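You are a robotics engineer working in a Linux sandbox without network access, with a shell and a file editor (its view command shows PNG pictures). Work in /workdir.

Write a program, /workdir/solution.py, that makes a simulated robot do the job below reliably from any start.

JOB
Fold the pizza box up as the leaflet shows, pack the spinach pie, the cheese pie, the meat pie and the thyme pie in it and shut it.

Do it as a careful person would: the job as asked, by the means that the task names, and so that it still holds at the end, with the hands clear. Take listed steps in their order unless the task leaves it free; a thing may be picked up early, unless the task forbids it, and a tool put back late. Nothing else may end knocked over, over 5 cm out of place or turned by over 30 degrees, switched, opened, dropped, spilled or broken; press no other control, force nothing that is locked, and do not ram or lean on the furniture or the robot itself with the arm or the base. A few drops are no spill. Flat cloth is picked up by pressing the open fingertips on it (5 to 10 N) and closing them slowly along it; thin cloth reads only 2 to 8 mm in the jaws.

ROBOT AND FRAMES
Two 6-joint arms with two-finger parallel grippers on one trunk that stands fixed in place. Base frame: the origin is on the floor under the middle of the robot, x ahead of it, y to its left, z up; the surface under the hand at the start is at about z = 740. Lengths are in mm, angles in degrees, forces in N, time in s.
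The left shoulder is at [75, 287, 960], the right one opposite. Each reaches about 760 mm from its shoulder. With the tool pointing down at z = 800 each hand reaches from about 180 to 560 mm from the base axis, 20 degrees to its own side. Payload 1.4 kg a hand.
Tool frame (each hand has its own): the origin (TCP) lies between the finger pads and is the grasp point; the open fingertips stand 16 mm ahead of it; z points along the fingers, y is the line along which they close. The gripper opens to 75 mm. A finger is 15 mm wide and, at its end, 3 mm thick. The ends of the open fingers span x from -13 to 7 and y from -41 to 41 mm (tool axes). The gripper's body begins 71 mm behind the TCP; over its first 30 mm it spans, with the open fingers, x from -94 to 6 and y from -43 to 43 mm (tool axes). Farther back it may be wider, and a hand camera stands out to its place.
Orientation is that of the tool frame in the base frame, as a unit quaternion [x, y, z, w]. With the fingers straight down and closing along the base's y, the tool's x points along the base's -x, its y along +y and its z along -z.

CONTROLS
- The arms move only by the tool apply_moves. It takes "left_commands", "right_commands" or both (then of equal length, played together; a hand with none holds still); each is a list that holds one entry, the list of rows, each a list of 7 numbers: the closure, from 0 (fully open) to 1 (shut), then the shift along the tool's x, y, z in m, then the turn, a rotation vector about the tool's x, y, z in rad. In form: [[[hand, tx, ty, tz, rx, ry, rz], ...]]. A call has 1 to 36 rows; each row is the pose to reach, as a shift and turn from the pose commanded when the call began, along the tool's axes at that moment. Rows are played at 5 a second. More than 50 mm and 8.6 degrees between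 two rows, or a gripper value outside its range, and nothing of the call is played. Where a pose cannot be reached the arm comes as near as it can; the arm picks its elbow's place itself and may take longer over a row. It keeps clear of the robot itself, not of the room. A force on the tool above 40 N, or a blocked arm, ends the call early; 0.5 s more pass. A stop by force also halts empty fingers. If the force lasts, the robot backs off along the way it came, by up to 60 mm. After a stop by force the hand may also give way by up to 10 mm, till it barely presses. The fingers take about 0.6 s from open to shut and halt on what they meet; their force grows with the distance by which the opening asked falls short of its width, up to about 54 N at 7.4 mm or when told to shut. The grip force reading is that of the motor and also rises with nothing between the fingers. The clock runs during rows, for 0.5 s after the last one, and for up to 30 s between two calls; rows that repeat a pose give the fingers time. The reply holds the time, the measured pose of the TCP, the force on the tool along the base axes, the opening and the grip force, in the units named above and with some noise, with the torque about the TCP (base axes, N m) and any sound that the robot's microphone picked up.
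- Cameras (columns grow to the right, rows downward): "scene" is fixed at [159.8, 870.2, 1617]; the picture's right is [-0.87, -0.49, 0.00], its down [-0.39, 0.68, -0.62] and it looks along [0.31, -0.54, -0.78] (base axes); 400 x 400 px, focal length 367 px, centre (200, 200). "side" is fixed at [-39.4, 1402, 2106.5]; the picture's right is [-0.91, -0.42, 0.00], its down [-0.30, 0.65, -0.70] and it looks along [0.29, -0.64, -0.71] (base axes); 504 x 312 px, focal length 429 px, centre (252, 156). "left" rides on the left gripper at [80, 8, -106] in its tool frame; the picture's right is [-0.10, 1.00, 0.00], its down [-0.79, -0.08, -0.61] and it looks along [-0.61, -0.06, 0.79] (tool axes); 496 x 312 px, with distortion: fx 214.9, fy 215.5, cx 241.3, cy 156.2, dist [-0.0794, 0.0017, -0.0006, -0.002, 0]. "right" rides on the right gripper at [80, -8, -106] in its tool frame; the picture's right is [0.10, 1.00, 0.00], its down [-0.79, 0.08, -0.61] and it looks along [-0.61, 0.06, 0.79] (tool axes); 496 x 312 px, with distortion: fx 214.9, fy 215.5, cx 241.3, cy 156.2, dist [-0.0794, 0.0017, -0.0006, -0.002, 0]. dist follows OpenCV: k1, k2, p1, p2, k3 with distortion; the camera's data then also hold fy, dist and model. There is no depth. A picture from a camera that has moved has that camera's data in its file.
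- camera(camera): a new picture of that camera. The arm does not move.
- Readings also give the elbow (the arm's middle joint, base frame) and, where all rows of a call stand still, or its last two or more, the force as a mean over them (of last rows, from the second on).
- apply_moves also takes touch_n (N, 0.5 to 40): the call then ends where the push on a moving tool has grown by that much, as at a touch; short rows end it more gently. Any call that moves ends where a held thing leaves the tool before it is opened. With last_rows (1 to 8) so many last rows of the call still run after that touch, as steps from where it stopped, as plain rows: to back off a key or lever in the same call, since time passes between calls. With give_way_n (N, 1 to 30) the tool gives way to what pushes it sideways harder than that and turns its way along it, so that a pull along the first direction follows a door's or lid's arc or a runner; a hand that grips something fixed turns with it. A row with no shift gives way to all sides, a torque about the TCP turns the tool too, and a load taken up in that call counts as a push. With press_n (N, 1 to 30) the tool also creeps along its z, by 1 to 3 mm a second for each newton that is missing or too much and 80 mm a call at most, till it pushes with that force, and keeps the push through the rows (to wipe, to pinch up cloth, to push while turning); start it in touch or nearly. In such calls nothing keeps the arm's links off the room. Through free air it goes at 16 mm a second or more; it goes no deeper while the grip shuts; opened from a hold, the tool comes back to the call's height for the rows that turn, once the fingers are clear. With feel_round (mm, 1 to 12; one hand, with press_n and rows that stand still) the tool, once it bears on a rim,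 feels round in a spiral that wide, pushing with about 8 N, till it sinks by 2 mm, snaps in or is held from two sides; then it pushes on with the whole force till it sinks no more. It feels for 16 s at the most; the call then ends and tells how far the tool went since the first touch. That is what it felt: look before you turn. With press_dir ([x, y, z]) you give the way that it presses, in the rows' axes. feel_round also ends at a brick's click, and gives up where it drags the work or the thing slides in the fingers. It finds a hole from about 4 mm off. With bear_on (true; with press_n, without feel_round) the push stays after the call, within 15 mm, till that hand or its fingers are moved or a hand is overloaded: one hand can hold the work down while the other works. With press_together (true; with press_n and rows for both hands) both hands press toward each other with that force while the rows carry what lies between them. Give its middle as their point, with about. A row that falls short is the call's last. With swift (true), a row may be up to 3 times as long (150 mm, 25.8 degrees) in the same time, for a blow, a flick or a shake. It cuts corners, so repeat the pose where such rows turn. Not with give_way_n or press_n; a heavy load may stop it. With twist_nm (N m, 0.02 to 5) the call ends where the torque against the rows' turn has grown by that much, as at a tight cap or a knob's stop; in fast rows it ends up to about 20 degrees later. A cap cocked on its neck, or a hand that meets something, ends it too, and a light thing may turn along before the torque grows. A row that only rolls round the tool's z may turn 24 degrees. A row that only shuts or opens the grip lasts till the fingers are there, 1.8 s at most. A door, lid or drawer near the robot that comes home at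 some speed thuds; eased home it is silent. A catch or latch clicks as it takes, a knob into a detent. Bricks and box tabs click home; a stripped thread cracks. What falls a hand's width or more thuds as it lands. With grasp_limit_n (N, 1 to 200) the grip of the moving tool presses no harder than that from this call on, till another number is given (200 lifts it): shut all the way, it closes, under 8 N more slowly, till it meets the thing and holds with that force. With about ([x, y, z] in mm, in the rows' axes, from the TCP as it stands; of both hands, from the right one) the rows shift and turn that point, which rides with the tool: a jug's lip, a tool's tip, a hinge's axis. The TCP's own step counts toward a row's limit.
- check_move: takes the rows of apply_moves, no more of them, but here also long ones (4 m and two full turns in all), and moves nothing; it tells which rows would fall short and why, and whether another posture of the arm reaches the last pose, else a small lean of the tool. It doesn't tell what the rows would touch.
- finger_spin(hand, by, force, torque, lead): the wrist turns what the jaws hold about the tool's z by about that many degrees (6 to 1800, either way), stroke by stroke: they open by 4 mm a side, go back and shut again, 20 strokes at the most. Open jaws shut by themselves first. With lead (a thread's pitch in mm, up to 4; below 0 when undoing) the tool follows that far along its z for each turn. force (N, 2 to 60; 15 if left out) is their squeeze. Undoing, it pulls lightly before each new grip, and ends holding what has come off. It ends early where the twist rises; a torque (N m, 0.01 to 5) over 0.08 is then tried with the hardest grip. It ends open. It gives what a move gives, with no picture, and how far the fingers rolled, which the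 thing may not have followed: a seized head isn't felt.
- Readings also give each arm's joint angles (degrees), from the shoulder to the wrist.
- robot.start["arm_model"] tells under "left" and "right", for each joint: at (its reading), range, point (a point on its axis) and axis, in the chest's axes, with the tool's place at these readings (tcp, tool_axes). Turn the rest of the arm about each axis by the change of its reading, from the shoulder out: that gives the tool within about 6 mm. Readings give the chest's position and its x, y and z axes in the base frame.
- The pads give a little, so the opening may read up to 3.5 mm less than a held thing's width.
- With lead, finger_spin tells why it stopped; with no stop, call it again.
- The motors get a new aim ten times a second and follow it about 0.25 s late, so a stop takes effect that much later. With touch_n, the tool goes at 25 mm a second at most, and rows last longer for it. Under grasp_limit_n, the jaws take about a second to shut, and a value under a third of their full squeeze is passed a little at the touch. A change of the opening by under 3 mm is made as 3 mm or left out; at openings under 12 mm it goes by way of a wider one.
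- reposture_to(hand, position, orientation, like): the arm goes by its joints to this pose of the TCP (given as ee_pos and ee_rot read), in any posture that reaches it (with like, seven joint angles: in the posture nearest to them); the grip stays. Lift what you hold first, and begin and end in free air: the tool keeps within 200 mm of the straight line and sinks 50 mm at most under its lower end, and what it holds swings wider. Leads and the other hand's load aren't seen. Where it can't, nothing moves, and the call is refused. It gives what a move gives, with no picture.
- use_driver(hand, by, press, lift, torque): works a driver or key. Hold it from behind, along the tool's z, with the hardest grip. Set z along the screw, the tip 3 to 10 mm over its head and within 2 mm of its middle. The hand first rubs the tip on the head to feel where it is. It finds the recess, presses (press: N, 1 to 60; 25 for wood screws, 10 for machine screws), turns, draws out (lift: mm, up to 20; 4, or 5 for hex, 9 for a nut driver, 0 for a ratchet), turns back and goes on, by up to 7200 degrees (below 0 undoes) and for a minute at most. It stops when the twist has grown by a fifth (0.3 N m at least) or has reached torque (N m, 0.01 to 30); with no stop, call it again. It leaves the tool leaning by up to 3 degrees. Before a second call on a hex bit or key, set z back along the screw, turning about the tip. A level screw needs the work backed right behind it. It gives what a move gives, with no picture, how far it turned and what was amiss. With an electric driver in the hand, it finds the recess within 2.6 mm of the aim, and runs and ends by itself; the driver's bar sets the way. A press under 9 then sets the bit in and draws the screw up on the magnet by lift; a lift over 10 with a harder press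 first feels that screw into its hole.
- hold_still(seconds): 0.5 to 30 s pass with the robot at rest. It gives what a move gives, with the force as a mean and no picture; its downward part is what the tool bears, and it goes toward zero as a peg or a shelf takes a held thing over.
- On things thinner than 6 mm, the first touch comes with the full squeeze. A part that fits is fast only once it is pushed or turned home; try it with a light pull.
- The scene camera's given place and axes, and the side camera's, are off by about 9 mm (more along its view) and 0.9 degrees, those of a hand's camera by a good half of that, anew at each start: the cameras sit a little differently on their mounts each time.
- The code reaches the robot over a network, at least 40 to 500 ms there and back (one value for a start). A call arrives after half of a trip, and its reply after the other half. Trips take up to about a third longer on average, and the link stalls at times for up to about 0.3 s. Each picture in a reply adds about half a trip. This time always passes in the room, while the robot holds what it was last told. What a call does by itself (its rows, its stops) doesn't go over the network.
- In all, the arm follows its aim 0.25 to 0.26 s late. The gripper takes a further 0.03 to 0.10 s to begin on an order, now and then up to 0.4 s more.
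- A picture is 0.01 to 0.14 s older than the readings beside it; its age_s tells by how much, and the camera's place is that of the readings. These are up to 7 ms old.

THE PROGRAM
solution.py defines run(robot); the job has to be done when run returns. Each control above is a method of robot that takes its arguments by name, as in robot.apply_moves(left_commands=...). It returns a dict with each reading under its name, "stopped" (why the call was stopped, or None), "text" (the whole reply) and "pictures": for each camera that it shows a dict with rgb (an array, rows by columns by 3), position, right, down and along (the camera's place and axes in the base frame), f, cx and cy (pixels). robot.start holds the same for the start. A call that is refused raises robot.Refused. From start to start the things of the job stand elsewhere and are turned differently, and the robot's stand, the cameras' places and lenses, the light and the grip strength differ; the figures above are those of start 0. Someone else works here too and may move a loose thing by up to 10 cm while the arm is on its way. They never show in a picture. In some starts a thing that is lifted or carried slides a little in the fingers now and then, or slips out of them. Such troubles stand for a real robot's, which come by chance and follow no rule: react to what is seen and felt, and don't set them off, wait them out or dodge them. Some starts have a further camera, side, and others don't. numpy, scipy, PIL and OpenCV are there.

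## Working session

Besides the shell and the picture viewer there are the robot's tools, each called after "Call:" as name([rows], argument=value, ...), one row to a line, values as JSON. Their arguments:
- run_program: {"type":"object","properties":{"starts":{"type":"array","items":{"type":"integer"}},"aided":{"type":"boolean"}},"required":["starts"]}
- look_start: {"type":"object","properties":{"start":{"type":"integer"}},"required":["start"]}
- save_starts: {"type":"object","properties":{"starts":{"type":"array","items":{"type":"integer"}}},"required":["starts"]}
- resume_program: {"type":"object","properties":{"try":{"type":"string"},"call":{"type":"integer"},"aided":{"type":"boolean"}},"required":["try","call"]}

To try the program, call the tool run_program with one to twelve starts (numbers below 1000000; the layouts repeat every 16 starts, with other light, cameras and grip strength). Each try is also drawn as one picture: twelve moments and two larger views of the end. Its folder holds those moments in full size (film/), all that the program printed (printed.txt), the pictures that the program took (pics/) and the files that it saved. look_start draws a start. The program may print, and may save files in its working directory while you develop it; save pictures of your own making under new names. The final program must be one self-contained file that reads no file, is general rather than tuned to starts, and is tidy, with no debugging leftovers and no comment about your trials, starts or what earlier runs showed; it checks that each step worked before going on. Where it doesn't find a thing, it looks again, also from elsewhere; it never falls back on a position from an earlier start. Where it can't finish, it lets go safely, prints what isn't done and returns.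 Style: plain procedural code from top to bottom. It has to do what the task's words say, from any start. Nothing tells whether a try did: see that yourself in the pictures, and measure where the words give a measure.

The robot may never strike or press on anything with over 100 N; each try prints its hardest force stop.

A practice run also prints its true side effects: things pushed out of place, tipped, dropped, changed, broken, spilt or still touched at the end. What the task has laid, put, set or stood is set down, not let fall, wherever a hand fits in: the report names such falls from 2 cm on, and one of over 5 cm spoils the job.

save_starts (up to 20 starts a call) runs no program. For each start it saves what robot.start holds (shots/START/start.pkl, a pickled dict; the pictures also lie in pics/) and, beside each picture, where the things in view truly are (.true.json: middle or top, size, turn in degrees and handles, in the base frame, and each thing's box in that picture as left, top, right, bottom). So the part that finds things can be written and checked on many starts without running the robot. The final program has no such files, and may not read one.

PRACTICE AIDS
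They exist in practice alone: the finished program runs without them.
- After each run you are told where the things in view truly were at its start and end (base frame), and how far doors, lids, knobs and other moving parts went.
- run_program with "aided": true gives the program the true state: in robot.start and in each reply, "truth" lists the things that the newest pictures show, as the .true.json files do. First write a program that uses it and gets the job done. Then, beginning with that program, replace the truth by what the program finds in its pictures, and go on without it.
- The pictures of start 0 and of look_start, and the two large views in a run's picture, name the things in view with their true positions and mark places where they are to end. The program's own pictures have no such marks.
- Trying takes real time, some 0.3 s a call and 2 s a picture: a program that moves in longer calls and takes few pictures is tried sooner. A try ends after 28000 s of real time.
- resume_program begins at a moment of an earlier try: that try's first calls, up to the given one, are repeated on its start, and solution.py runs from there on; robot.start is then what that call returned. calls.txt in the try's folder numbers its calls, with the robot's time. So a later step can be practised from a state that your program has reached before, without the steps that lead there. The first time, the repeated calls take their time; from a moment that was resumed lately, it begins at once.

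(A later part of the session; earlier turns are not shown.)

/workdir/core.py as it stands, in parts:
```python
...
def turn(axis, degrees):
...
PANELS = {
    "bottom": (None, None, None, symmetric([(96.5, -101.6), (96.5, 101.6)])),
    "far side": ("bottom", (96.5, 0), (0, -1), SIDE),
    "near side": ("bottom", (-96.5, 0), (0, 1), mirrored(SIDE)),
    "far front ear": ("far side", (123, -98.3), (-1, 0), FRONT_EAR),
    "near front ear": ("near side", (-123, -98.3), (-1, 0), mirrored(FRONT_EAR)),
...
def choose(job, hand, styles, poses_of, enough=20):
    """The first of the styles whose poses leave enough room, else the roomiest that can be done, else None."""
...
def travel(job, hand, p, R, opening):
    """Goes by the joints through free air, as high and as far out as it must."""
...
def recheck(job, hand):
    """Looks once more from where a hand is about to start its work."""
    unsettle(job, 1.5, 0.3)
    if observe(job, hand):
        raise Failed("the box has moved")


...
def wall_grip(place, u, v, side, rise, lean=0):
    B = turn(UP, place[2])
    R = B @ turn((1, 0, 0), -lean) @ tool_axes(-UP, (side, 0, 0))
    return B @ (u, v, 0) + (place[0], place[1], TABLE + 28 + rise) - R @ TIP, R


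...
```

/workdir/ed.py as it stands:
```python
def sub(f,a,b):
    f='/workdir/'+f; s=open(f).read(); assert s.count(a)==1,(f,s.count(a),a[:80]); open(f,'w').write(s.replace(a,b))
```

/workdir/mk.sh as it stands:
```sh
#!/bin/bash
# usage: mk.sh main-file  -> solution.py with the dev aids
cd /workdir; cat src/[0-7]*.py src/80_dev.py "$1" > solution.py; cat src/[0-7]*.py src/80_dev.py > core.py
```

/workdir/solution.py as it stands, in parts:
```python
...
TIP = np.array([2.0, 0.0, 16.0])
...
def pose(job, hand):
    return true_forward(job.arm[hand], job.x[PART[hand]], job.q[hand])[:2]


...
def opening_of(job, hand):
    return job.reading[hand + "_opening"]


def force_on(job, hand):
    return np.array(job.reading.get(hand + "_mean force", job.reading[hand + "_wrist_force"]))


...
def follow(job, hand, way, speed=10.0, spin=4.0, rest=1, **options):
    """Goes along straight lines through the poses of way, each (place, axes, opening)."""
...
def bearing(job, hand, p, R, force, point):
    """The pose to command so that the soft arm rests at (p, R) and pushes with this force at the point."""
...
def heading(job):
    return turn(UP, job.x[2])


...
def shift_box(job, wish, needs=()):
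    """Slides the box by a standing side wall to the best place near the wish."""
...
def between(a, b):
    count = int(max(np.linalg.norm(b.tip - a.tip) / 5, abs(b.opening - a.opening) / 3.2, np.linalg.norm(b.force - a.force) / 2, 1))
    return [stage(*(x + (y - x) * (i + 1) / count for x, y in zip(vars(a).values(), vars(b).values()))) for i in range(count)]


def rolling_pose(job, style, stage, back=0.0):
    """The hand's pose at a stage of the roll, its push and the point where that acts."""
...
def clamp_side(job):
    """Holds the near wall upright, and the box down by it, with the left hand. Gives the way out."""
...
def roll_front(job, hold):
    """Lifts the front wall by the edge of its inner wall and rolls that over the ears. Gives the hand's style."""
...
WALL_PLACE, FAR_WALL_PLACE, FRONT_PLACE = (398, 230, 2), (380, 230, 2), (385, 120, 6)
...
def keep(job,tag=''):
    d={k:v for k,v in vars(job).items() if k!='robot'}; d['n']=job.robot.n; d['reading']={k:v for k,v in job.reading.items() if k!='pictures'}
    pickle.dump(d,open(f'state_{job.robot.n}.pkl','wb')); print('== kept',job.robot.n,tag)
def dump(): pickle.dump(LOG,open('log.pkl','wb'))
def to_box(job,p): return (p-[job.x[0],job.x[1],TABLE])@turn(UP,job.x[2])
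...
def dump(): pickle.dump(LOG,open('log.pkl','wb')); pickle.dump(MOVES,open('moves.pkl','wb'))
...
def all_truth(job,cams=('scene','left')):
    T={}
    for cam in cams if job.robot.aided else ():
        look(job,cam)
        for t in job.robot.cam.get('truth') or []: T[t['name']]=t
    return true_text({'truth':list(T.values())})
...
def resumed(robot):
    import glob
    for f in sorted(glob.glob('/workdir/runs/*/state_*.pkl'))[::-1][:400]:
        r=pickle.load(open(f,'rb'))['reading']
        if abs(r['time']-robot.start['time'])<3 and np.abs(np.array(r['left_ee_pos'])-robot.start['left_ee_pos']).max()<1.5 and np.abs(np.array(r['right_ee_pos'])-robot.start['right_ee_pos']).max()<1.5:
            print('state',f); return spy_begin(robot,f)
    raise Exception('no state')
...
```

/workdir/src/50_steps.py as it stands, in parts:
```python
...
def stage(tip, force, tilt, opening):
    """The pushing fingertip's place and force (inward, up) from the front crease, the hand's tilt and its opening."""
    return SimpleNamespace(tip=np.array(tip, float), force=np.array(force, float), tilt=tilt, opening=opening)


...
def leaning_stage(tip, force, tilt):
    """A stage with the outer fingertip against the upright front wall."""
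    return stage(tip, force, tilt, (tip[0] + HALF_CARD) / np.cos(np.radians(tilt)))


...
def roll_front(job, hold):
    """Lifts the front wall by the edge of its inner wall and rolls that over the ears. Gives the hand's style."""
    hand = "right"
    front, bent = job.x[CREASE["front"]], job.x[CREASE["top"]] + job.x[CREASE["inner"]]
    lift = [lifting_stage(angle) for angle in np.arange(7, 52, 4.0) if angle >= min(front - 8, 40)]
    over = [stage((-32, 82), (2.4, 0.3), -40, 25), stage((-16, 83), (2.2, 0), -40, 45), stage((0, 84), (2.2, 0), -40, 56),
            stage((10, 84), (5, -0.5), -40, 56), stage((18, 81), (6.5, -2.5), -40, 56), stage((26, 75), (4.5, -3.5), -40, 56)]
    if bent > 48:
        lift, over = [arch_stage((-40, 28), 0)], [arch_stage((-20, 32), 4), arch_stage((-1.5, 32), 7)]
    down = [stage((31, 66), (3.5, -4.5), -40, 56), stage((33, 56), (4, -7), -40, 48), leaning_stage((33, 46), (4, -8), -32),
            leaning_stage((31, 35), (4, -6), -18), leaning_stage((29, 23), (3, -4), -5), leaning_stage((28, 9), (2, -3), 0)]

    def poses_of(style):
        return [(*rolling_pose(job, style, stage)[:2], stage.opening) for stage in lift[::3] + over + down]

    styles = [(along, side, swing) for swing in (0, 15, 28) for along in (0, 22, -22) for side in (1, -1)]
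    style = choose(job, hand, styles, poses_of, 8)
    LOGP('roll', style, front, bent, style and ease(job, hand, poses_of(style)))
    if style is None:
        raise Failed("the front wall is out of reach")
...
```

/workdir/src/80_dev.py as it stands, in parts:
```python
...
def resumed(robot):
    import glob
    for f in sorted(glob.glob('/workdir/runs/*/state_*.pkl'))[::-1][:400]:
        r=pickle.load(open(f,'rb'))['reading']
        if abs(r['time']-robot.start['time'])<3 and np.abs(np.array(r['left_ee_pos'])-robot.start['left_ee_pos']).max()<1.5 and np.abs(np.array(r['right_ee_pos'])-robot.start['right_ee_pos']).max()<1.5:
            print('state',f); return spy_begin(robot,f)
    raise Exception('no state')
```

```bash
cd /workdir; for s in 32 33 34 40 42 43 46; do echo "=== $s"; grep -n -E "^roll |plan|squeezed|pushed|ridge|click|fold the ears in est" runs/058_start$s/log.txt | cut -c1-150 | head -12; done; sed -n 25,41p runs/058_start36/log.txt | cut -c1-200
```

```text
=== 32
25:#466 fold the ears in est [382.2 231.5   1.5] fs=91 ns=72 ffe=87 nfe=87 fbe=85 nbe=88 sh 0.93
29:roll (0, -1, 0) -0.041642053755570646 -0.14714693292790348 12.235665725922331
31:#517 plan [-75.6  76.5] 56 tip [  3.9 -76.2  83.3] lag [ 6 -4 14] F [-1 -3  3] op 56.4 T: 
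33:#521 plan [-73.6  10.5] 30 tip [  5.7 -72.1  26.4] lag [ 5 -5 23] F [-1 -3  6] op 28.2 T: 
35:#523 plan [-73.6  10.5] 30 tip [  4.4 -73.2   6.5] lag [10  6 30] F [1 0 8] op 28.2 T: 
38:#529 plan [-92.6  10.5] 10 tip [  4.  -89.8  10.3] lag [ 3 -3 -1] F [3 1 0] op 11.2 T: 
39:#533 squeezed tip [  3.9 -92.6  10.3] lag [ 0 -1  0] F [-1 -1  0] op 8.4 T: 
40:   #537  heard: click, click
41:#537 pushed tip [ -3.2 -91.5   2.7] lag [53 41 76] F [ 2  0 25] op 9.0 T: 
42:#562 ridge tip [-26.7 -90.5  48.4] lag [40 42 76] F [-2  1 27] op 35.6 T: 
=== 33
29:#532 fold the ears in est [401.9 230.3   2.6] fs=92 ns=81 ffe=89 nfe=87 fbe=84 nbe=88 fw=1 sh 0.92
33:roll (0, -1, 0) -0.0739646151253034 -0.2386823445992755 12.236531316259288
35:#583 plan [-75.6  76.5] 56 tip [  0.8 -76.6  81.7] lag [ 4 -4 13] F [-1 -4  3] op 55.6 T: 
36:#585 plan [-73.6  10.5] 30 tip [  2.4 -72.8  29.6] lag [ 2 -6 27] F [-2 -3  8] op 29.4 T: 
38:#587 plan [-73.6  10.5] 30 tip [  1.5 -74.7   1.8] lag [ 8  4 28] F [ 0 -1  8] op 29.2 T: 
40:#591 plan [-92.6  10.5] 10 tip [  1.  -93.    4.8] lag [ 0 -6 -7] F [ 0 -1 -1] op 10.4 T: 
41:   #595  heard: click, click
42:#595 squeezed tip [  1.5 -94.9   4.5] lag [ 1 -1  0] F [-1  0  0] op 8.5 T: 
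43:#599 pushed tip [ -3.6 -97.7  -1. ] lag [58 38 83] F [ 3 -1 26] op 8.8 T: 
44:#624 ridge tip [-26.9 -92.1  48. ] lag [43 39 81] F [-1  2 27] op 35.5 T: 
=== 34
28:#597 fold the ears in est [400.5 228.6   1.3] fs=91 ns=70 ffe=88 nfe=87 fbe=86 nbe=88 sh 0.90
32:roll (0, -1, 0) -0.12100136040312057 -0.36052343539612003 12.235958777847372
34:#646 plan [-75.6  76.5] 56 tip [  0.6 -75.6  82.6] lag [ 4 -3 14] F [-1 -3  4] op 55.5 T: 
36:#650 plan [-73.6  10.5] 30 tip [  0.1 -70.9  26.2] lag [ 0 -3 24] F [-1 -1  7] op 28.1 T: 
38:#652 plan [-73.6  10.5] 30 tip [  0.3 -71.8   3.8] lag [ 7  7 29] F [0 0 8] op 28.5 T: 
39:#654 plan [-92.6  10.5] 10 tip [  1.7 -87.2   6.6] lag [ 1  0 -5] F [ 4  2 -1] op 11.4 T: 
40:#658 squeezed tip [  1.5 -90.3   6.2] lag [ 0 -2  0] F [0 0 1] op 8.4 T: 
41:   #662  heard: click, click
42:#662 pushed tip [ -3.6 -92.7  -0.6] lag [58 38 82] F [ 3  0 27] op 8.7 T: 
43:#687 ridge tip [-24.4 -94.2  46.9] lag [44 38 79] F [-2  1 27] op 35.3 T: 
=== 40
26:#529 fold the ears in est [382.8 227.1   1.6] fs=89 ns=85 ffe=87 nfe=87 fbe=86 nbe=87 sh 1.00
30:roll (0, -1, 0) -0.11099607437580196 -0.21017458331553626 12.237944310500659
32:#580 plan [-75.6  76.5] 56 tip [ -0.3 -76.9  81.9] lag [ 2 -4 13] F [-1 -3  4] op 55.8 T: 
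34:#584 plan [-73.6  10.5] 30 tip [  3.1 -73.4  23.7] lag [ 3 -6 21] F [ 1 -3  5] op 27.9 T: 
36:#586 plan [-73.6  10.5] 30 tip [  3.2 -73.4   1. ] lag [ 9  5 25] F [-1 -2  8] op 29.7 T: 
38:#590 plan [-92.6  10.5] 10 tip [  2.7 -91.7   4.1] lag [ 1 -4 -7] F [ 0 -1 -2] op 10.5 T: 
39:   #592  heard: click, click
40:#594 squeezed tip [  3.7 -93.4   3.2] lag [ 1 -1 -1] F [2 1 0] op 8.4 T: 
41:#598 pushed tip [ -2.5 -94.6  -2.5] lag [56 40 78] F [ 2  0 25] op 8.7 T: 
42:#623 ridge tip [-25.  -92.3  48.4] lag [43 39 77] F [-2  1 26] op 36.0 T: 
=== 42
25:#439 fold the ears in est [398.3 228.    1.8] fs=92 ns=83 ffe=88 nfe=87 fbe=87 nbe=87 sh 1.00
29:roll (0, -1, 0) -0.026044732799994832 -0.10355992915777855 12.226666710184077
31:#488 plan [-75.6  76.5] 56 tip [  0.9 -76.4  83.2] lag [ 3 -4 14] F [-1 -3  4] op 55.7 T: 
32:#490 plan [-73.6  10.5] 30 tip [  2.5 -72.3  24.4] lag [ 2 -5 21] F [-2 -4  6] op 28.5 T: 
34:#492 plan [-73.6  10.5] 30 tip [  2.2 -73.6   5.8] lag [ 9  5 30] F [-1 -2  8] op 28.5 T: 
36:#496 plan [-92.6  10.5] 10 tip [  2.4 -90.4   9.4] lag [ 1 -3 -2] F [ 4  1 -1] op 10.6 T: 
37:#500 squeezed tip [  2.3 -92.6   8.7] lag [ 0 -1 -1] F [0 0 0] op 8.6 T: 
38:#504 pushed tip [ -2.1 -95.4   3.3] lag [56 38 78] F [ 5  1 25] op 9.0 T: 
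39:#508 squeezed tip [  1.5 -93.1   7.7] lag [3 2 4] F [2 1 1] op 8.3 T: 
40:#512 pushed tip [ -3.  -96.2   2.6] lag [57 37 78] F [ 5  1 26] op 9.0 T: 
41:   #514  heard: click, click
42:#516 squeezed tip [  0.9 -93.4   7.1] lag [4 3 5] F [1 0 2] op 8.3 T: 
=== 43
33:#595 fold the ears in est [393.9 219.8   1.6] fs=91 ns=72 ffe=88 nfe=87 fbe=86 nbe=89 sh 0.98
37:roll (0, -1, 0) 0.03178806481751585 -0.04205901035486212 12.240651643611272
39:#644 plan [-75.6  76.5] 56 tip [  1.5 -75.3  86. ] lag [ 4 -3 17] F [-1 -3  4] op 55.9 T: 
40:#646 plan [-73.6  10.5] 30 tip [  2.5 -71.8  36. ] lag [ 2 -5 33] F [-3 -4  9] op 28.1 T: 
42:#648 plan [-73.6  10.5] 30 tip [  2.6 -72.5   7.3] lag [ 9  6 31] F [-1 -1  7] op 28.1 T: 
44:#652 plan [-92.6  10.5] 10 tip [  2.  -89.5  11.1] lag [ 1 -2 -1] F [-1 -1  0] op 10.6 T: 
45:#656 squeezed tip [  2.  -91.6  10.9] lag [ 0 -1  0] F [1 1 0] op 8.5 T: 
46:#660 pushed tip [ -3.7 -92.1   3.6] lag [55 39 77] F [ 5  1 25] op 8.5 T: 
47:#664 squeezed tip [  1.1 -91.8  10.3] lag [5 0 7] F [-1 -2  1] op 8.5 T: 
48:#668 pushed tip [ -4.7 -92.3   2.4] lag [55 40 76] F [ 2 -1 27] op 8.5 T: 
49:#672 squeezed tip [ -0.2 -91.6   9.3] lag [4 0 7] F [-1 -3  2] op 8.5 T: 
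51:#676 pushed tip [  0.3 -91.9   9.1] lag [0 0 0] F [ 3 -1 28] op 8.5 T: 
=== 46
27:#536 fold the ears in est [404.8 216.5   0.6] fs=90 ns=84 ffe=88 nfe=87 fbe=86 nbe=87 sh 0.99
31:roll (0, -1, 0) -0.10279624359532494 -0.2126002227100225 18.532020110115056
33:#587 plan [-75.6  76.5] 56 tip [  1.4 -75.8  84.5] lag [ 4 -4 16] F [ 0 -3  3] op 56.2 T: 
37:#595 plan [-73.6  10.5] 30 tip [  2.4 -71.8  32.8] lag [ 2 -5 30] F [-1 -3  8] op 29.6 T: 
41:#601 plan [-73.6  10.5] 30 tip [  3.1 -73.5   3.5] lag [10  4 29] F [ 0 -1  9] op 29.3 T: 
43:#605 plan [-92.6  10.5] 10 tip [  1.  -89.8   7.3] lag [ 0 -3 -4] F [-4 -4 -2] op 11.4 T: 
44:#609 squeezed tip [  1.5 -92.2   6.5] lag [ 0 -1 -1] F [1 1 0] op 8.4 T: 
45:#613 pushed tip [ -4.  -94.5  -0.6] lag [56 37 80] F [ 5  1 24] op 8.7 T: 
46:#617 squeezed tip [  0.3 -92.6   5. ] lag [4 2 5] F [-1 -1  1] op 8.4 T: 
47:#621 pushed tip [ -4.3 -94.7  -1.1] lag [56 37 80] F [ 5  0 27] op 8.7 T: 
48:#625 squeezed tip [ -0.6 -92.7   4.6] lag [4 2 6] F [-1 -2  3] op 8.4 T: 
49:   #629  heard: click, click
roll (0, -1, 0) -0.10936174883062677 -0.18271808626502456 12.348527585636525
   touch -2.1
#444 plan [-75.6  76.5] 56 tip [  0.6 -75.8  81.8] lag [ 3 -3 13] F [-1 -4  3] op 55.5 T: 
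   #446 row 12 (right hand): the held thing left the tool
   #448 row 3 (right hand): the held thing left the tool
#450 plan [-73.6  10.5] 30 tip [  3.1 -71.1  25.1] lag [ 3 -4 22] F [-2 -3  6] op 28.9 T: 
== kept 450 down
#452 plan [-73.6  10.5] 30 tip [  2.  -72.4   2. ] lag [ 8  6 26] F [ 3  1 10] op 28.5 T: 
   #454 row 10 (right hand): the held thing left the tool
#456 plan [-92.6  10.5] 10 tip [  1.1 -89.9   4.8] lag [ 0 -3 -7] F [-1 -1  0] op 10.6 T: 
#460 squeezed tip [  1.8 -91.1   4.5] lag [1 0 0] F [2 1 0] op 8.4 T: 
#464 pushed tip [ -4.  -92.8  -2.9] lag [55 39 77] F [ 2  0 25] op 8.7 T: 
#468 squeezed tip [  1.  -90.9   3.8] lag [5 2 7] F [3 1 2] op 8.4 T: 
#472 pushed tip [ -4.6 -92.5  -3.3] lag [55 39 77] F [ 3 -1 26] op 8.7 T: 
#476 squeezed tip [  0.1 -91.    3. ] lag [5 2 6] F [-1 -2  3] op 8.4 T: 
#480 pushed tip [ -5.5 -92.9  -6.4] lag [54 38 75] F [ 6  1 29] op 8.7 T: 
   fit ('scene',) 0.84/0 0.89/-733 0.85/-8148 0.99/5590 0.99/5608
```

```bash
cd /workdir; cat t_roll.py; cat ea.py; cat lib0.py; ls runs/058_start36; sed -n 1,5p runs/058_start36/calls.txt | cut -c1-200
```

```text
import sys,re,pickle,glob,numpy as np
for d in sorted(glob.glob('runs/05[35]_start*')):
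    L=pickle.load(open(d+'/log.pkl','rb'))
    out=[]; T={}
    seen=False
    for e in L:
        t={x['name'].replace('pizza box ',''):x.get('now') for x in e['truth'] or []}
        if e['cam']=='scene': T={}
        T.update(t)
        if e['cam']=='right' and (T.get('front wall') or 0)>80 and len(out)<2:
            out.append(' '.join('%s=%.1f'%(k[0]+''.join(w[0] for w in k.split()[1:]),T[k]) for k in('wall top','inner wall','left side','right side','left front ear','right front ear') if k in T))
    print(d[5:],' | '.join(out))
import sys
HOLD=[0]
_D=DEBUG
def DEBUG(job,site,tag):
    _D(job,site,tag)
    if tag=='stand' and HOLD[0]:
        job.robot.hold_still(seconds=HOLD[0]); print(' held',HOLD[0],truth_of(job,site.name),end='')
def run(robot):
    job=resumed(robot)
    raise_flap(job,'far side',50)
    print('rest',truth_of(job,'far side'))
    shift_box(job,WALL_PLACE)
    for h in (0,12,30):
        HOLD[0]=h
        site=clamping_site(job,'far side',(62,))
        stand_flap(job,site)
        print(' rest',truth_of(job,'far side'))
        survey(job,(146,0),(-14,0))
        print(' rest',truth_of(job,'far side'),job.x[:3])
    job.robot.hold_still(seconds=30); print('rest later',truth_of(job,'far side'))
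import numpy as np, pickle, json, glob
from scipy.spatial.transform import Rotation as Rot
def load(i):
    return pickle.load(open(f'/workdir/shots/{i}/start.pkl','rb'))
def truth(i):
    th={}
    for f in glob.glob(f'/workdir/shots/{i}/pics/*.true.json'):
        for t in json.load(open(f))['things']: th[t['name']]=t
    return th
def ray(p,u,v):
    return p['along']+p['right']*(u-p['cx'])/p['f']+p['down']*(v-p['cy'])/p['f']
def hit(p,u,v,z):
    d=ray(p,u,v); return p['position']+d*(z-p['position'][2])/d[2]
import cv2
def proj(p,X):
    X=np.asarray(X,float); d=X-p['position']; z=d@p['along']; x=d@p['right']/z; y=d@p['down']/z
    if 'dist' in p:
        k1,k2,p1,p2,k3=p['dist']; r2=np.minimum(x*x+y*y,4); f=1+k1*r2+k2*r2*r2+k3*r2**3
        x,y=x*f+2*p1*x*y+p2*(r2+2*x*x), y*f+p1*(r2+2*y*y)+2*p2*x*y
    return np.stack([p['cx']+p['f']*x,p['cy']+p.get('fy',p['f'])*y],-1),z
def rect(p,c,yaw,u0,u1,v0,v1,s,z=743):
    U,V=np.meshgrid(np.arange(u0,u1,1/s),np.arange(v0,v1,1/s),indexing='ij')
    a=np.radians(yaw); X=np.stack([c[0]+U*np.cos(a)-V*np.sin(a),c[1]+U*np.sin(a)+V*np.cos(a),0*U+z],-1)
    uv,zz=proj(p,X); uv[zz<10]=-10
    return cv2.remap(p['rgb'],uv[...,0].astype(np.float32),uv[...,1].astype(np.float32),cv2.INTER_CUBIC)
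def save(n,im): cv2.imwrite('/workdir/v/'+n+'.png',np.ascontiguousarray(im[...,::-1]))
def mosaic(ims,nc):
    ims=list(ims)
    while len(ims)%nc: ims.append(np.zeros_like(ims[0]))
    return np.vstack([np.hstack(ims[i:i+nc]) for i in range(0,len(ims),nc)])
def log(run): return pickle.load(open(glob.glob(f'/workdir/runs/{run:03d}_*/log.pkl')[0],'rb'))
def logs(run,start):
    L=pickle.load(open(f'/workdir/runs/{run:03d}_start{start}/log.pkl','rb'))
    for l in L:
        if l['pic']['rgb'].ndim<3: l['pic']['rgb']=cv2.imdecode(l['pic']['rgb'],1)
    return L
def boxpose(i):
    th=truth(i); from boxm import PANELS
    loc={'pizza box':(0,0),'pizza box inner wall':(0,-187.6),'pizza box wall top':(0,-158.2),'pizza box front wall':(0,-128.3),'pizza box left side':(-123.1,0),'pizza box right side':(123.1,0),'pizza box back wall':(0,128.1),'pizza box left front ear':(-123,-127.6),'pizza box right front ear':(123,-127.6),'pizza box left back ear':(-123,127.5),'pizza box right back ear':(123,127.5)}
    A=np.array([loc[n] for n in loc if n in th]);B=np.array([th[n]['centre'][:2] for n in loc if n in th])
    a=(A-A.mean(0))@[1,1j];b=(B-B.mean(0))@[1,1j];z=(b*a.conj()).sum();z/=abs(z)
    c=B.mean(0)@[1,1j]-z*(A.mean(0)@[1,1j])
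    return dict(x=c.real,y=c.imag,yaw=np.degrees(np.angle(z)))
calls.txt
film
film.png
log.pkl
log.txt
moves.pkl
pics
printed.txt
solution.py
state_25.pkl
state_259.pkl
state_393.pkl
state_450.pkl
state_494.pkl
state_518.pkl
state_560.pkl
state_58.pkl
state_584.pkl
state_622.pkl
state_646.pkl
state_688.pkl
state_698.pkl
1 0.1 s camera
2 1.4 s check_move
3 3.4 s apply_moves
4 3.6 s camera
5 4.0 s camera
```

```bash
cd /workdir; cat > eb.py <<'EOF'
import sys
def TT(job,tag):
    T=dict(w.split('=') for w in all_truth(job,('scene','right','left')).split('|')[0].split())
    p,R=pose(job,'right'); B=heading(job)
    tip=to_box(job,p+R@(TIP+(0,np.sign(R[:,1]@B[:,1])*opening_of(job,'right')/2,0)))
    print('#%d %s tip %.0f %.0f F %s op %.0f'%(job.robot.n,tag,tip[1]+101.6,tip[2]-1.5,np.round(force_on(job,'right')@B).astype(int)[1:],opening_of(job,'right')),' '.join(f'{k}={T[k]}' for k in 'front top inner ns fs nfe ffe'.split() if k in T))
def roll_through(job, style, stages):
    for k,(a,b) in enumerate(zip(stages,stages[1:])):
        way=[]
        for step in between(a,b):
            p, R, force, point = rolling_pose(job, style, step)
            way.append((*bearing(job, "right", p, R, force, point), step.opening))
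        last=b is stages[-1]
        follow(job, "right", way, speed=14, spin=5, rest=0, sliding=True, grasp_limit_n=200)
        if b.tip[0]>-35 and (b.tip[1]>8): TT(job,'%d,%d'%tuple(b.tip))
def run(robot):
    job=resumed(robot)
    shift_box(job, FRONT_PLACE)
    keep(job,'shifted')
    hold = clamp_side(job)
    TT(job,'clamped')
    style=roll_front(job, hold)
    dump()
EOF
./mk.sh eb.py; grep -c . solution.py
```

```text
1847
```

Call:
resume_program(try="058_start36", call=393, aided=true)

```text
start 36: the program ran to its end; ended at 626 s after 136 calls; force stops 0; side effects: pie box front is still touched; pie box inner is still touched; pie box left side is still touched; picture: runs/059_start36/film.png
truly, at the start (base frame, mm): pizza box middle [386.0, 135.0, 741.0], turned 20.0 degrees; spinach pie middle [414.0, -330.0, 754.0], turned 28.0 degrees; pizza box inside top [385.0, 137.0, 743.0], turned 20.0 degrees; cheese pie middle [451.0, -221.0, 753.0], turned -160.0 degrees; meat pie middle [487.0, -303.0, 753.0], turned 19.0 degrees; thyme pie middle [380.0, -252.0, 753.0], turned 32.0 degrees; pizza box left side middle [271.0, 92.0, 741.0], turned to 0.0 degrees (shut 90.0, open 0.0); pizza box left front ear middle [315.0, -27.0, 741.0], turned to -0.0 degrees (shut 90.0, open 0.0); pizza box front wall middle [431.0, 15.0, 741.0], turned to -0.0 degrees (shut 90.0, open 0.0); pizza box wall top middle [441.0, -13.0, 741.0], turned to -0.0 degrees (shut 90.0, open 0.0); pizza box left back ear middle [226.0, 212.0, 741.0], turned to 0.0 degrees (shut 90.0, open 0.0); small baking tin middle [434.0, -278.0, 746.0], turned 24.0 degrees; pizza box back wall middle [341.0, 255.0, 741.0], turned to -0.0 degrees (shut 90.0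, open 0.0); pizza box inner wall middle [451.0, -41.0, 741.0], turned to 0.0 degrees (shut 90.0, open 0.0); pizza box right side middle [502.0, 178.0, 741.0], turned to 0.0 degrees (shut 90.0, open 0.0); pizza box right front ear middle [546.0, 58.0, 741.0], turned to -0.0 degrees (shut 90.0, open 0.0)
truly, at the end (base frame, mm): pizza box middle [386.0, 132.0, 741.0], turned 7.0 degrees; spinach pie middle [414.0, -330.0, 754.0], turned 28.0 degrees; pizza box inside top [386.0, 133.0, 743.0], turned 7.0 degrees; cheese pie middle [451.0, -221.0, 753.0], turned -160.0 degrees; meat pie middle [487.0, -303.0, 753.0], turned 19.0 degrees; thyme pie middle [380.0, -252.0, 753.0], turned 32.0 degrees; pizza box inner wall middle [396.0, 50.0, 771.0], turned to 54.5 degrees (shut 90.0, open 0.0); pizza box front wall middle [398.0, 31.0, 768.0], turned to 90.3 degrees (shut 90.0, open 0.0); pizza box wall top middle [398.0, 35.0, 794.0], turned to 96.8 degrees (shut 90.0, open 0.0); pizza box left side middle [291.0, 120.0, 768.0], turned to 91.5 degrees (shut 90.0, open 0.0); pizza box left back ear middle [308.0, 223.0, 767.0], turned to 86.0 degrees (shut 90.0, open 0.0); pizza box right front ear middle [465.0, 42.0, 768.0], turned to 89.9 degrees (shut 90.0, open 0.0); pizza box left front ear middle [332.0, 26.0, 767.0], turned to 89.8 degrees (shut 90.0, open 0.0); pizza box right side middle [482.0, 143.0, 768.0], turned to 90.0 degrees (shut 90.0, open 0.0); pizza box back wall middle [370.0, 259.0, 741.0], turned to 0.0 degrees (shut 90.0, open 0.0); pizza box right back ear middle [441.0, 239.0, 768.0], turned to 86.5 degrees (shut 90.0, open 0.0)
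truly, parts that move: pizza box left side turns from 90 (shut) to 0 (open) degrees: 0 at the start, 0 to 139.9 on the way, 91.5 at the end; pizza box left front ear turns from 90 (shut) to 0 (open) degrees: -0 at the start, -8.1 to 145.8 on the way, 89.8 at the end; pizza box front wall turns from 90 (shut) to 0 (open) degrees: -0 at the start, -0.1 to 90.5 on the way, 90.3 at the end; pizza box wall top turns from 90 (shut) to 0 (open) degrees: -0 at the start, -0.3 to 96.8 on the way, 96.8 at the end; pizza box left back ear turns from 90 (shut) to 0 (open) degrees: 0 at the start, -8.3 to 144.9 on the way, 86 at the end; pizza box back wall turns from 90 (shut) to 0 (open) degrees: -0 at the start, -1 to 2.2 on the way, 0 at the end; pizza box inner wall turns from 90 (shut) to 0 (open) degrees: 0 at the start, 0 to 54.5 on the way, 54.5 at the end; pizza box right side turns from 90 (shut) to 0 (open) degrees: 0 at the start, 0 to 149.8 on the way, 90 at the end
state /workdir/runs/058_start36/state_393.pkl
shift ('near side', 40, 1) [385. 120.   6.] [386.6 123.    6.2]
== kept 410 shifted
#420 clamped tip -364 205 F [0 0] op 75 ns=91.5 fs=89.0 nfe=86.7 ffe=86.2
roll (0, -1, 0) -0.11218192287195657 -0.1797862960504179 12.301042282644563
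   touch -2.6
#472 -32,82 tip -34 85 F [-2  2] op 26 front=64.9 top=6.6 inner=5.8 ns=91.7 fs=88.5 nfe=88.9 ffe=87.5
#477 -16,83 tip -16 89 F [-2  1] op 45 front=76.6 top=6.0 inner=5.3 ns=91.8 fs=88.5 nfe=89.3 ffe=88.5
#482 0,84 tip 0 89 F [-2  0] op 56 front=87.2 top=5.6 inner=4.9 ns=91.8 fs=88.5 nfe=89.5 ffe=89.4
#487 10,84 tip 10 89 F [-5  1] op 56 front=90.5 top=10.3 inner=8.2 ns=91.8 fs=88.5 nfe=90.0 ffe=90.1
#492 18,81 tip 18 87 F [-4  3] op 56 front=90.5 top=16.9 inner=12.6 ns=91.8 fs=88.5 nfe=90.1 ffe=90.1
#497 26,75 tip 26 80 F [-4  4] op 56 front=90.5 top=32.5 inner=12.7 ns=91.8 fs=88.5 nfe=90.1 ffe=90.1
#502 31,66 tip 33 72 F [-3  5] op 56 front=90.5 top=48.6 inner=12.7 ns=91.8 fs=88.5 nfe=90.1 ffe=90.1
#507 33,56 tip 35 59 F [-2  6] op 48 front=90.3 top=67.5 inner=14.6 ns=91.8 fs=88.5 nfe=89.8 ffe=89.8
#512 33,46 tip 32 50 F [-4  7] op 40 front=89.8 top=71.1 inner=30.4 ns=91.8 fs=88.5 nfe=89.6 ffe=89.6
   #514 row 4 (right hand): the held thing left the tool
#519 31,35 tip 32 41 F [-5  8] op 33 front=89.4 top=73.3 inner=47.8 ns=91.6 fs=88.5 nfe=89.6 ffe=89.6
#524 29,23 tip 33 30 F [-4  6] op 31 front=90.5 top=88.6 inner=48.2 ns=91.5 fs=89.2 nfe=90.0 ffe=90.0
#529 28,9 tip 30 18 F [-1  5] op 28 front=90.3 top=96.8 inner=54.5 ns=91.5 fs=90.0 nfe=89.8 ffe=89.9
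== kept 529 down
```

```bash
cd /workdir; for d in runs/055_start*; do echo $d $(grep -E "raise the side walls est" -A1 $d/log.txt | grep T: | grep -oE "(fs|ns)=[0-9]+") "|" $(grep -E "^far (front|back) ear" $d/log.txt | grep -oE "fs=[0-9.]+") "|" $(grep -E "fold the ears in est" -A1 $d/log.txt | grep T: | grep -oE "(fs|ns)=[0-9]+"); done
python3 - <<'EOF'
import re
s=open('/workdir/eb.py').read()
s=s[:s.index('def run(')]+'''
def clamp_wall(job,name,tilt):
    hand, u = "left", PANELS[name][1][0]
    def poses_of(style):
        return [(*wall_grip(job.x[:3], u, style[0], style[2], rise, style[1]), 40) for rise in (60, 0)]
    style = choose(job, hand, [(v, lean,side) for lean in (0,14) for v in (0,45, -40) for side in (1,-1)], poses_of, 15)
    travel(job, hand, *poses_of(style)[0])
    recheck(job, hand)
    above, low = poses_of(style)
    follow(job, hand, [low], grasp_limit_n=22)
    p, R = low[:2]
    R = heading(job) @ turn((0, 1, 0), -np.sign(u)*tilt) @ heading(job).T @ R
    follow(job, hand, [(p, R, 0)], rest=8)
    TT(job,'held')
    follow(job, hand, [(p, R, 40)], rest=3)
    follow(job, hand, [above])
    TT(job,'free')
def run(robot):
    job=resumed(robot)
    TT(job,'start')
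    clamp_wall(job,'far side',3)
    job.robot.hold_still(seconds=20)
    TT(job,'later')
    keep(job,'nudged')
    hold = clamp_side(job)
    TT(job,'clamped')
    style=roll_front(job, hold)
    dump()
'''
s=s.replace("if b.tip[0]>-35 and (b.tip[1]>8)","if b.tip[0]>5 and (b.tip[1] in (84,56,46,35,9))")
open('/workdir/eb.py','w').write(s)
EOF
./mk.sh eb.py
```

```text
runs/055_start17 ns=68 fs=86 | fs=90.3 fs=88.6 | fs=87 ns=69
runs/055_start18 ns=65 fs=85 | fs=90.8 fs=89.3 | fs=86 ns=67
runs/055_start20 ns=77 fs=85 | fs=90.7 fs=89.0 | fs=86 ns=82
runs/055_start21 ns=82 fs=88 | fs=89.9 fs=88.7 | fs=88 ns=82
runs/055_start23 ns=76 fs=83 | fs=90.6 fs=89.6 | fs=83 ns=82
runs/055_start24 fs=83 ns=76 | fs=90.2 fs=89.6 | fs=84 ns=81
runs/055_start26 ns=80 fs=87 | fs=90.8 fs=89.2 | fs=87 ns=81
runs/055_start27 ns=76 fs=82 | fs=90.3 fs=89.4 | fs=83 ns=82
runs/055_start28 ns=81 fs=86 | fs=91.3 fs=89.5 | fs=86 ns=82
runs/055_start31 ns=79 fs=83 | fs=90.2 fs=89.9 | fs=83 ns=80
```

Call:
resume_program(try="059_start36", call=410, aided=true)

```text
start 36: the program ran to its end; ended at 659 s after 124 calls; force stops 0; side effects: pie box front is still touched; pie box inner is still touched; pie box left side is still touched; picture: runs/060_start36/film.png
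truly, at the start (base frame, mm): pizza box middle [386.0, 135.0, 741.0], turned 20.0 degrees; spinach pie middle [414.0, -330.0, 754.0], turned 28.0 degrees; pizza box inside top [385.0, 137.0, 743.0], turned 20.0 degrees; cheese pie middle [451.0, -221.0, 753.0], turned -160.0 degrees; meat pie middle [487.0, -303.0, 753.0], turned 19.0 degrees; thyme pie middle [380.0, -252.0, 753.0], turned 32.0 degrees; pizza box left side middle [271.0, 92.0, 741.0], turned to 0.0 degrees (shut 90.0, open 0.0); pizza box left front ear middle [315.0, -27.0, 741.0], turned to -0.0 degrees (shut 90.0, open 0.0); pizza box front wall middle [431.0, 15.0, 741.0], turned to -0.0 degrees (shut 90.0, open 0.0); pizza box wall top middle [441.0, -13.0, 741.0], turned to -0.0 degrees (shut 90.0, open 0.0); pizza box left back ear middle [226.0, 212.0, 741.0], turned to 0.0 degrees (shut 90.0, open 0.0); small baking tin middle [434.0, -278.0, 746.0], turned 24.0 degrees; pizza box back wall middle [341.0, 255.0, 741.0], turned to -0.0 degrees (shut 90.0, open 0.0); pizza box inner wall middle [451.0, -41.0, 741.0], turned to 0.0 degrees (shut 90.0, open 0.0); pizza box right side middle [502.0, 178.0, 741.0], turned to 0.0 degrees (shut 90.0, open 0.0); pizza box right front ear middle [546.0, 58.0, 741.0], turned to -0.0 degrees (shut 90.0, open 0.0)
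truly, at the end (base frame, mm): pizza box middle [387.0, 131.0, 742.0], turned 7.0 degrees; spinach pie middle [414.0, -330.0, 754.0], turned 28.0 degrees; pizza box inside top [387.0, 132.0, 743.0], turned 7.0 degrees; cheese pie middle [451.0, -221.0, 753.0], turned -160.0 degrees; meat pie middle [487.0, -303.0, 753.0], turned 19.0 degrees; pizza box inner wall middle [397.0, 50.0, 775.0], turned to 72.1 degrees (shut 90.0, open 0.0); pizza box wall top middle [399.0, 32.0, 796.0], turned to 74.5 degrees (shut 90.0, open 0.0); pizza box front wall middle [399.0, 29.0, 768.0], turned to 89.0 degrees (shut 90.0, open 0.0); pizza box left side middle [292.0, 120.0, 768.0], turned to 91.6 degrees (shut 90.0, open 0.0); pizza box left back ear middle [310.0, 223.0, 767.0], turned to 86.0 degrees (shut 90.0, open 0.0); pizza box right front ear middle [466.0, 41.0, 769.0], turned to 89.5 degrees (shut 90.0, open 0.0); pizza box right side middle [484.0, 142.0, 768.0], turned to 88.8 degrees (shut 90.0, open 0.0); pizza box back wall middle [373.0, 258.0, 742.0], turned to -0.1 degrees (shut 90.0, open 0.0); pizza box right back ear middle [443.0, 238.0, 769.0], turned to 86.6 degrees (shut 90.0, open 0.0); pizza box left lid wing middle [246.0, 371.0, 742.0], turned to 0.3 degrees (shut 90.0, open 0.0); pizza box lid middle [358.0, 380.0, 741.0], turned to 0.1 degrees (shut 90.0, open 0.0)
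truly, parts that move: pizza box left side turns from 90 (shut) to 0 (open) degrees: 0 at the start, 0 to 91.9 on the way, 91.6 at the end; pizza box left front ear turns from 90 (shut) to 0 (open) degrees: -0 at the start, -0 to 90 on the way, 90 at the end; pizza box front wall turns from 90 (shut) to 0 (open) degrees: -0 at the start, -0 to 90.5 on the way, 89 at the end; pizza box wall top turns from 90 (shut) to 0 (open) degrees: -0 at the start, -0.2 to 74.5 on the way, 74.5 at the end; pizza box left back ear turns from 90 (shut) to 0 (open) degrees: 0 at the start, 0 to 86.1 on the way, 86 at the end; pizza box back wall turns from 90 (shut) to 0 (open) degrees: -0 at the start, -0.2 to 2.1 on the way, -0.1 at the end; pizza box inner wall turns from 90 (shut) to 0 (open) degrees: 0 at the start, 0 to 72.1 on the way, 72.1 at the end; pizza box right side turns from 90 (shut) to 0 (open) degrees: 0 at the start, 0 to 91.9 on the way, 88.8 at the end
state /workdir/runs/059_start36/state_410.pkl
#413 start tip -364 205 F [0 0] op 75 ns=83.7 fs=89.1 nfe=86.7 ffe=86.2
#423 held tip -364 205 F [0 0] op 75 ns=83.7 fs=91.9 nfe=86.7 ffe=86.2
#430 free tip -364 205 F [-1  0] op 75 ns=83.7 fs=90.1 nfe=86.7 ffe=86.2
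#434 later tip -364 205 F [-1  0] op 75 ns=83.7 fs=90.1 nfe=86.7 ffe=86.2
== kept 434 nudged
#444 clamped tip -364 205 F [0 0] op 75 ns=91.5 fs=90.0 nfe=86.7 ffe=86.2
roll (0, -1, 0) -0.10165232987224304 -0.17953228683664557 12.250882014845697
   touch -2.3
#502 10,84 tip 10 90 F [-4  1] op 56 front=90.5 top=10.1 inner=8.1 ns=91.9 fs=88.8 nfe=90.0 ffe=90.1
#513 33,56 tip 35 59 F [-2  6] op 48 front=90.3 top=67.2 inner=14.1 ns=91.9 fs=88.8 ffe=89.8
#518 33,46 tip 32 51 F [-4  8] op 40 front=89.9 top=70.9 inner=28.2 ns=91.9 fs=88.8 ffe=89.6
   #520 row 4 (right hand): the held thing left the tool
#525 31,35 tip 32 42 F [-2  8] op 33 front=89.4 top=72.8 inner=48.2 ns=91.6 fs=88.8 ffe=89.6
   #527 row 4 (right hand): the held thing left the tool
#534 28,9 tip 30 26 F [-5 10] op 30 front=89.0 top=74.5 inner=72.1 ns=91.6 fs=88.8 ffe=89.5
== kept 534 down
```

```bash
cd /workdir; python3 - <<'EOF'
from ed import sub
sub('src/50_steps.py','''    down = [stage((31, 66), (3.5, -4.5), -40, 56), stage((33, 56), (4, -7), -40, 48), leaning_stage((33, 46), (4, -8), -32),
            leaning_stage((31, 35), (4, -6), -18), leaning_stage((29, 23), (3, -4), -5), leaning_stage((28, 9), (2, -3), 0)]
''','''    down = [stage((28, 66), (2.5, -4.5), -40, 56), stage((27, 56), (1.5, -7), -40, 54), stage((26, 46), (1.5, -9), -36, 48),
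            leaning_stage((30, 40), (4, -9), -26), leaning_stage((31, 33), (4, -7), -16), leaning_stage((29, 23), (3, -4), -5),
            leaning_stage((28, 9), (2, -3), 0)]
''')
s=open('/workdir/eb.py').read()
s=s[:s.index('def clamp_wall')]+'''
_gu=get_under
def get_under(job,*a):
    _gu(job,*a); TT(job,'under')
def run(robot):
    job=resumed(robot)
    hold = clamp_side(job)
    style=roll_front(job, hold)
    dump()
'''
s=s.replace("if b.tip[0]>5 and (b.tip[1] in (84,56,46,35,9))","if b.tip[0] in (-32,10) or b.tip[0]>5 and b.tip[1]<70")
s=s.replace("""'%d,%d'%tuple(b.tip))""","""'%d,%d'%tuple(b.tip))
        if b.tip[0]==10: job.stuff=(style,); keep(job)""")
open('/workdir/eb.py','w').write(s)
EOF
./mk.sh eb.py
```

```text
(no output)
```

Call:
resume_program(try="060_start36", call=434, aided=true)

```text
start 36: the program crashed; ended at 585 s after 0 calls; force stops 0; side effects: none; picture: runs/061_start36/film.png
truly, at the start (base frame, mm): pizza box middle [386.0, 135.0, 741.0], turned 20.0 degrees; spinach pie middle [414.0, -330.0, 754.0], turned 28.0 degrees; pizza box inside top [385.0, 137.0, 743.0], turned 20.0 degrees; cheese pie middle [451.0, -221.0, 753.0], turned -160.0 degrees; meat pie middle [487.0, -303.0, 753.0], turned 19.0 degrees; thyme pie middle [380.0, -252.0, 753.0], turned 32.0 degrees; pizza box left side middle [271.0, 92.0, 741.0], turned to 0.0 degrees (shut 90.0, open 0.0); pizza box left front ear middle [315.0, -27.0, 741.0], turned to -0.0 degrees (shut 90.0, open 0.0); pizza box front wall middle [431.0, 15.0, 741.0], turned to -0.0 degrees (shut 90.0, open 0.0); pizza box wall top middle [441.0, -13.0, 741.0], turned to -0.0 degrees (shut 90.0, open 0.0); pizza box left back ear middle [226.0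, 212.0, 741.0], turned to 0.0 degrees (shut 90.0, open 0.0); small baking tin middle [434.0, -278.0, 746.0], turned 24.0 degrees; pizza box back wall middle [341.0, 255.0, 741.0], turned to -0.0 degrees (shut 90.0, open 0.0); pizza box inner wall middle [451.0, -41.0, 741.0], turned to 0.0 degrees (shut 90.0, open 0.0); pizza box right side middle [502.0, 178.0, 741.0], turned to 0.0 degrees (shut 90.0, open 0.0); pizza box right front ear middle [546.0, 58.0, 741.0], turned to -0.0 degrees (shut 90.0, open 0.0)
truly, at the end (base frame, mm): pizza box middle [390.0, 129.0, 742.0], turned 6.0 degrees; spinach pie middle [414.0, -330.0, 754.0], turned 28.0 degrees; pizza box inside top [390.0, 130.0, 743.0], turned 6.0 degrees; cheese pie middle [451.0, -221.0, 753.0], turned -160.0 degrees; meat pie middle [487.0, -303.0, 753.0], turned 19.0 degrees; thyme pie middle [380.0, -252.0, 753.0], turned 32.0 degrees; pizza box right side middle [486.0, 139.0, 768.0], turned to 90.1 degrees (shut 90.0, open 0.0); pizza box right front ear middle [468.0, 37.0, 768.0], turned to 86.2 degrees (shut 90.0, open 0.0); pizza box right back ear middle [445.0, 235.0, 768.0], turned to 86.6 degrees (shut 90.0, open 0.0); pizza box front wall middle [404.0, 1.0, 742.0], turned to 0.0 degrees (shut 90.0, open 0.0); pizza box back wall middle [376.0, 256.0, 742.0], turned to -0.1 degrees (shut 90.0, open 0.0); pizza box left front ear middle [331.0, 21.0, 771.0], turned to 86.7 degrees (shut 90.0, open 0.0); pizza box left back ear middle [309.0, 220.0, 771.0], turned to 86.1 degrees (shut 90.0, open 0.0); pizza box left side middle [291.0, 117.0, 768.0], turned to 83.7 degrees (shut 90.0, open 0.0); pizza box wall top middle [408.0, -29.0, 742.0], turned to -0.2 degrees (shut 90.0, open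 0.0); box leaflet middle [699.0, 185.0, 873.0], turned -92.0 degrees
truly, parts that move: pizza box left side turns from 90 (shut) to 0 (open) degrees: 0 at the start, 0 to 83.7 on the way, 83.7 at the end; pizza box left front ear turns from 90 (shut) to 0 (open) degrees: -0 at the start, -0 to 86.7 on the way, 86.7 at the end; pizza box front wall turns from 90 (shut) to 0 (open) degrees: -0 at the start, -0 to -0 on the way, 0 at the end; pizza box wall top turns from 90 (shut) to 0 (open) degrees: -0 at the start, -0.2 to -0 on the way, -0.2 at the end; pizza box left back ear turns from 90 (shut) to 0 (open) degrees: 0 at the start, 0 to 86.1 on the way, 86.1 at the end; pizza box back wall turns from 90 (shut) to 0 (open) degrees: -0 at the start, -0.1 to -0 on the way, -0.1 at the end; pizza box inner wall turns from 90 (shut) to 0 (open) degrees: 0 at the start, 0 to 0.2 on the way, 0.2 at the end; pizza box right side turns from 90 (shut) to 0 (open) degrees: 0 at the start, 0 to 91.9 on the way, 90.1 at the end
Traceback (most recent call last):
  File "solution.py", line 2266, in run
    job=resumed(robot)
  File "solution.py", line 2243, in resumed
    raise Exception('no state')
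Exception: no state
```

```bash
cd /workdir; sed -i "s/abs(r\['time'\]-robot.start\['time'\])<3/abs(r['time']-robot.start['time'])<28/" src/80_dev.py; ./mk.sh eb.py
```

```text
(no output)
```

Call:
resume_program(try="060_start36", call=434, aided=true)

```text
start 36: the program ran to its end; ended at 660 s after 110 calls; force stops 0; side effects: pie box front is still touched; pie box inner is still touched; pie box left side is still touched; picture: runs/062_start36/film.png
truly, at the start (base frame, mm): pizza box middle [386.0, 135.0, 741.0], turned 20.0 degrees; spinach pie middle [414.0, -330.0, 754.0], turned 28.0 degrees; pizza box inside top [385.0, 137.0, 743.0], turned 20.0 degrees; cheese pie middle [451.0, -221.0, 753.0], turned -160.0 degrees; meat pie middle [487.0, -303.0, 753.0], turned 19.0 degrees; thyme pie middle [380.0, -252.0, 753.0], turned 32.0 degrees; pizza box left side middle [271.0, 92.0, 741.0], turned to 0.0 degrees (shut 90.0, open 0.0); pizza box left front ear middle [315.0, -27.0, 741.0], turned to -0.0 degrees (shut 90.0, open 0.0); pizza box front wall middle [431.0, 15.0, 741.0], turned to -0.0 degrees (shut 90.0, open 0.0); pizza box wall top middle [441.0, -13.0, 741.0], turned to -0.0 degrees (shut 90.0, open 0.0); pizza box left back ear middle [226.0, 212.0, 741.0], turned to 0.0 degrees (shut 90.0, open 0.0); small baking tin middle [434.0, -278.0, 746.0], turned 24.0 degrees; pizza box back wall middle [341.0, 255.0, 741.0], turned to -0.0 degrees (shut 90.0, open 0.0); pizza box inner wall middle [451.0, -41.0, 741.0], turned to 0.0 degrees (shut 90.0, open 0.0); pizza box right side middle [502.0, 178.0, 741.0], turned to 0.0 degrees (shut 90.0, open 0.0); pizza box right front ear middle [546.0, 58.0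, 741.0], turned to -0.0 degrees (shut 90.0, open 0.0)
truly, at the end (base frame, mm): pizza box middle [387.0, 131.0, 742.0], turned 7.0 degrees; spinach pie middle [414.0, -330.0, 754.0], turned 28.0 degrees; pizza box inside top [387.0, 133.0, 743.0], turned 7.0 degrees; cheese pie middle [451.0, -221.0, 753.0], turned -160.0 degrees; meat pie middle [487.0, -303.0, 753.0], turned 19.0 degrees; pizza box inner wall middle [397.0, 51.0, 772.0], turned to 49.5 degrees (shut 90.0, open 0.0); pizza box wall top middle [399.0, 33.0, 794.0], turned to 97.5 degrees (shut 90.0, open 0.0); pizza box front wall middle [399.0, 30.0, 768.0], turned to 89.0 degrees (shut 90.0, open 0.0); pizza box left side middle [292.0, 120.0, 768.0], turned to 91.5 degrees (shut 90.0, open 0.0); pizza box left back ear middle [310.0, 223.0, 767.0], turned to 86.0 degrees (shut 90.0, open 0.0); pizza box left front ear middle [333.0, 26.0, 767.0], turned to 89.6 degrees (shut 90.0, open 0.0); pizza box right side middle [483.0, 142.0, 768.0], turned to 90.2 degrees (shut 90.0, open 0.0); pizza box back wall middle [373.0, 259.0, 742.0], turned to -0.2 degrees (shut 90.0, open 0.0); pizza box right back ear middle [443.0, 238.0, 768.0], turned to 86.5 degrees (shut 90.0, open 0.0); pizza box left lid wing middle [246.0, 372.0, 742.0], turned to 0.3 degrees (shut 90.0, open 0.0); pizza box lid middle [359.0, 381.0, 741.0], turned to 0.1 degrees (shut 90.0, open 0.0)
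truly, parts that move: pizza box left side turns from 90 (shut) to 0 (open) degrees: 0 at the start, 0 to 91.9 on the way, 91.5 at the end; pizza box left front ear turns from 90 (shut) to 0 (open) degrees: -0 at the start, -0 to 90.1 on the way, 89.6 at the end; pizza box front wall turns from 90 (shut) to 0 (open) degrees: -0 at the start, -0 to 90.5 on the way, 89 at the end; pizza box wall top turns from 90 (shut) to 0 (open) degrees: -0 at the start, -0.2 to 97.7 on the way, 97.5 at the end; pizza box left back ear turns from 90 (shut) to 0 (open) degrees: 0 at the start, 0 to 86.1 on the way, 86 at the end; pizza box back wall turns from 90 (shut) to 0 (open) degrees: -0 at the start, -0.2 to 2.2 on the way, -0.2 at the end; pizza box inner wall turns from 90 (shut) to 0 (open) degrees: 0 at the start, 0 to 49.5 on the way, 49.5 at the end; pizza box right side turns from 90 (shut) to 0 (open) degrees: 0 at the start, 0 to 90.2 on the way, 90.2 at the end
state /workdir/runs/060_start36/state_434.pkl
roll (0, -1, 0) -0.1007945668777977 -0.1776403662344884 12.247139289162018
   touch -2.1
#463 under tip -103 2 F [-1  1] op 0 ns=90.7 fs=90.0 nfe=86.7 ffe=86.2
#494 -32,82 tip -33 86 F [-2  0] op 25 front=64.7 top=6.7 inner=5.9 ns=91.9 fs=88.8 nfe=88.9 ffe=87.6
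#503 10,84 tip 10 90 F [-4  1] op 56 front=90.5 top=9.6 inner=7.7 ns=91.9 fs=88.8 nfe=90.0 ffe=90.1
== kept 503 
#512 28,66 tip 30 74 F [-2  4] op 57 front=90.5 top=42.6 inner=12.7 ns=91.9 fs=88.8 nfe=90.1 ffe=90.1
#517 27,56 tip 31 59 F [1 5] op 54 front=89.2 top=70.4 inner=11.5 ns=91.9 fs=88.8 nfe=90.1 ffe=89.6
#522 26,46 tip 30 52 F [-1  9] op 49 front=86.0 top=81.9 inner=12.6 ns=91.9 fs=88.8 nfe=90.1 ffe=89.3
#527 30,40 tip 30 42 F [-3  8] op 35 front=88.2 top=97.4 inner=18.2 ns=91.5 fs=90.2 nfe=89.6 ffe=90.0
#532 31,33 tip 32 36 F [-5  7] op 33 front=88.4 top=97.6 inner=28.1 ns=91.5 fs=90.2 nfe=89.6 ffe=89.5
   #534 row 2 (right hand): the held thing left the tool
#539 29,23 tip 31 30 F [-5  6] op 30 front=88.6 top=97.5 inner=40.1 ns=91.5 fs=90.2 nfe=89.6
#544 28,9 tip 30 23 F [-3  7] op 28 front=89.0 top=97.5 inner=49.5 ns=91.5 fs=90.2 nfe=89.6
== kept 544 down
```

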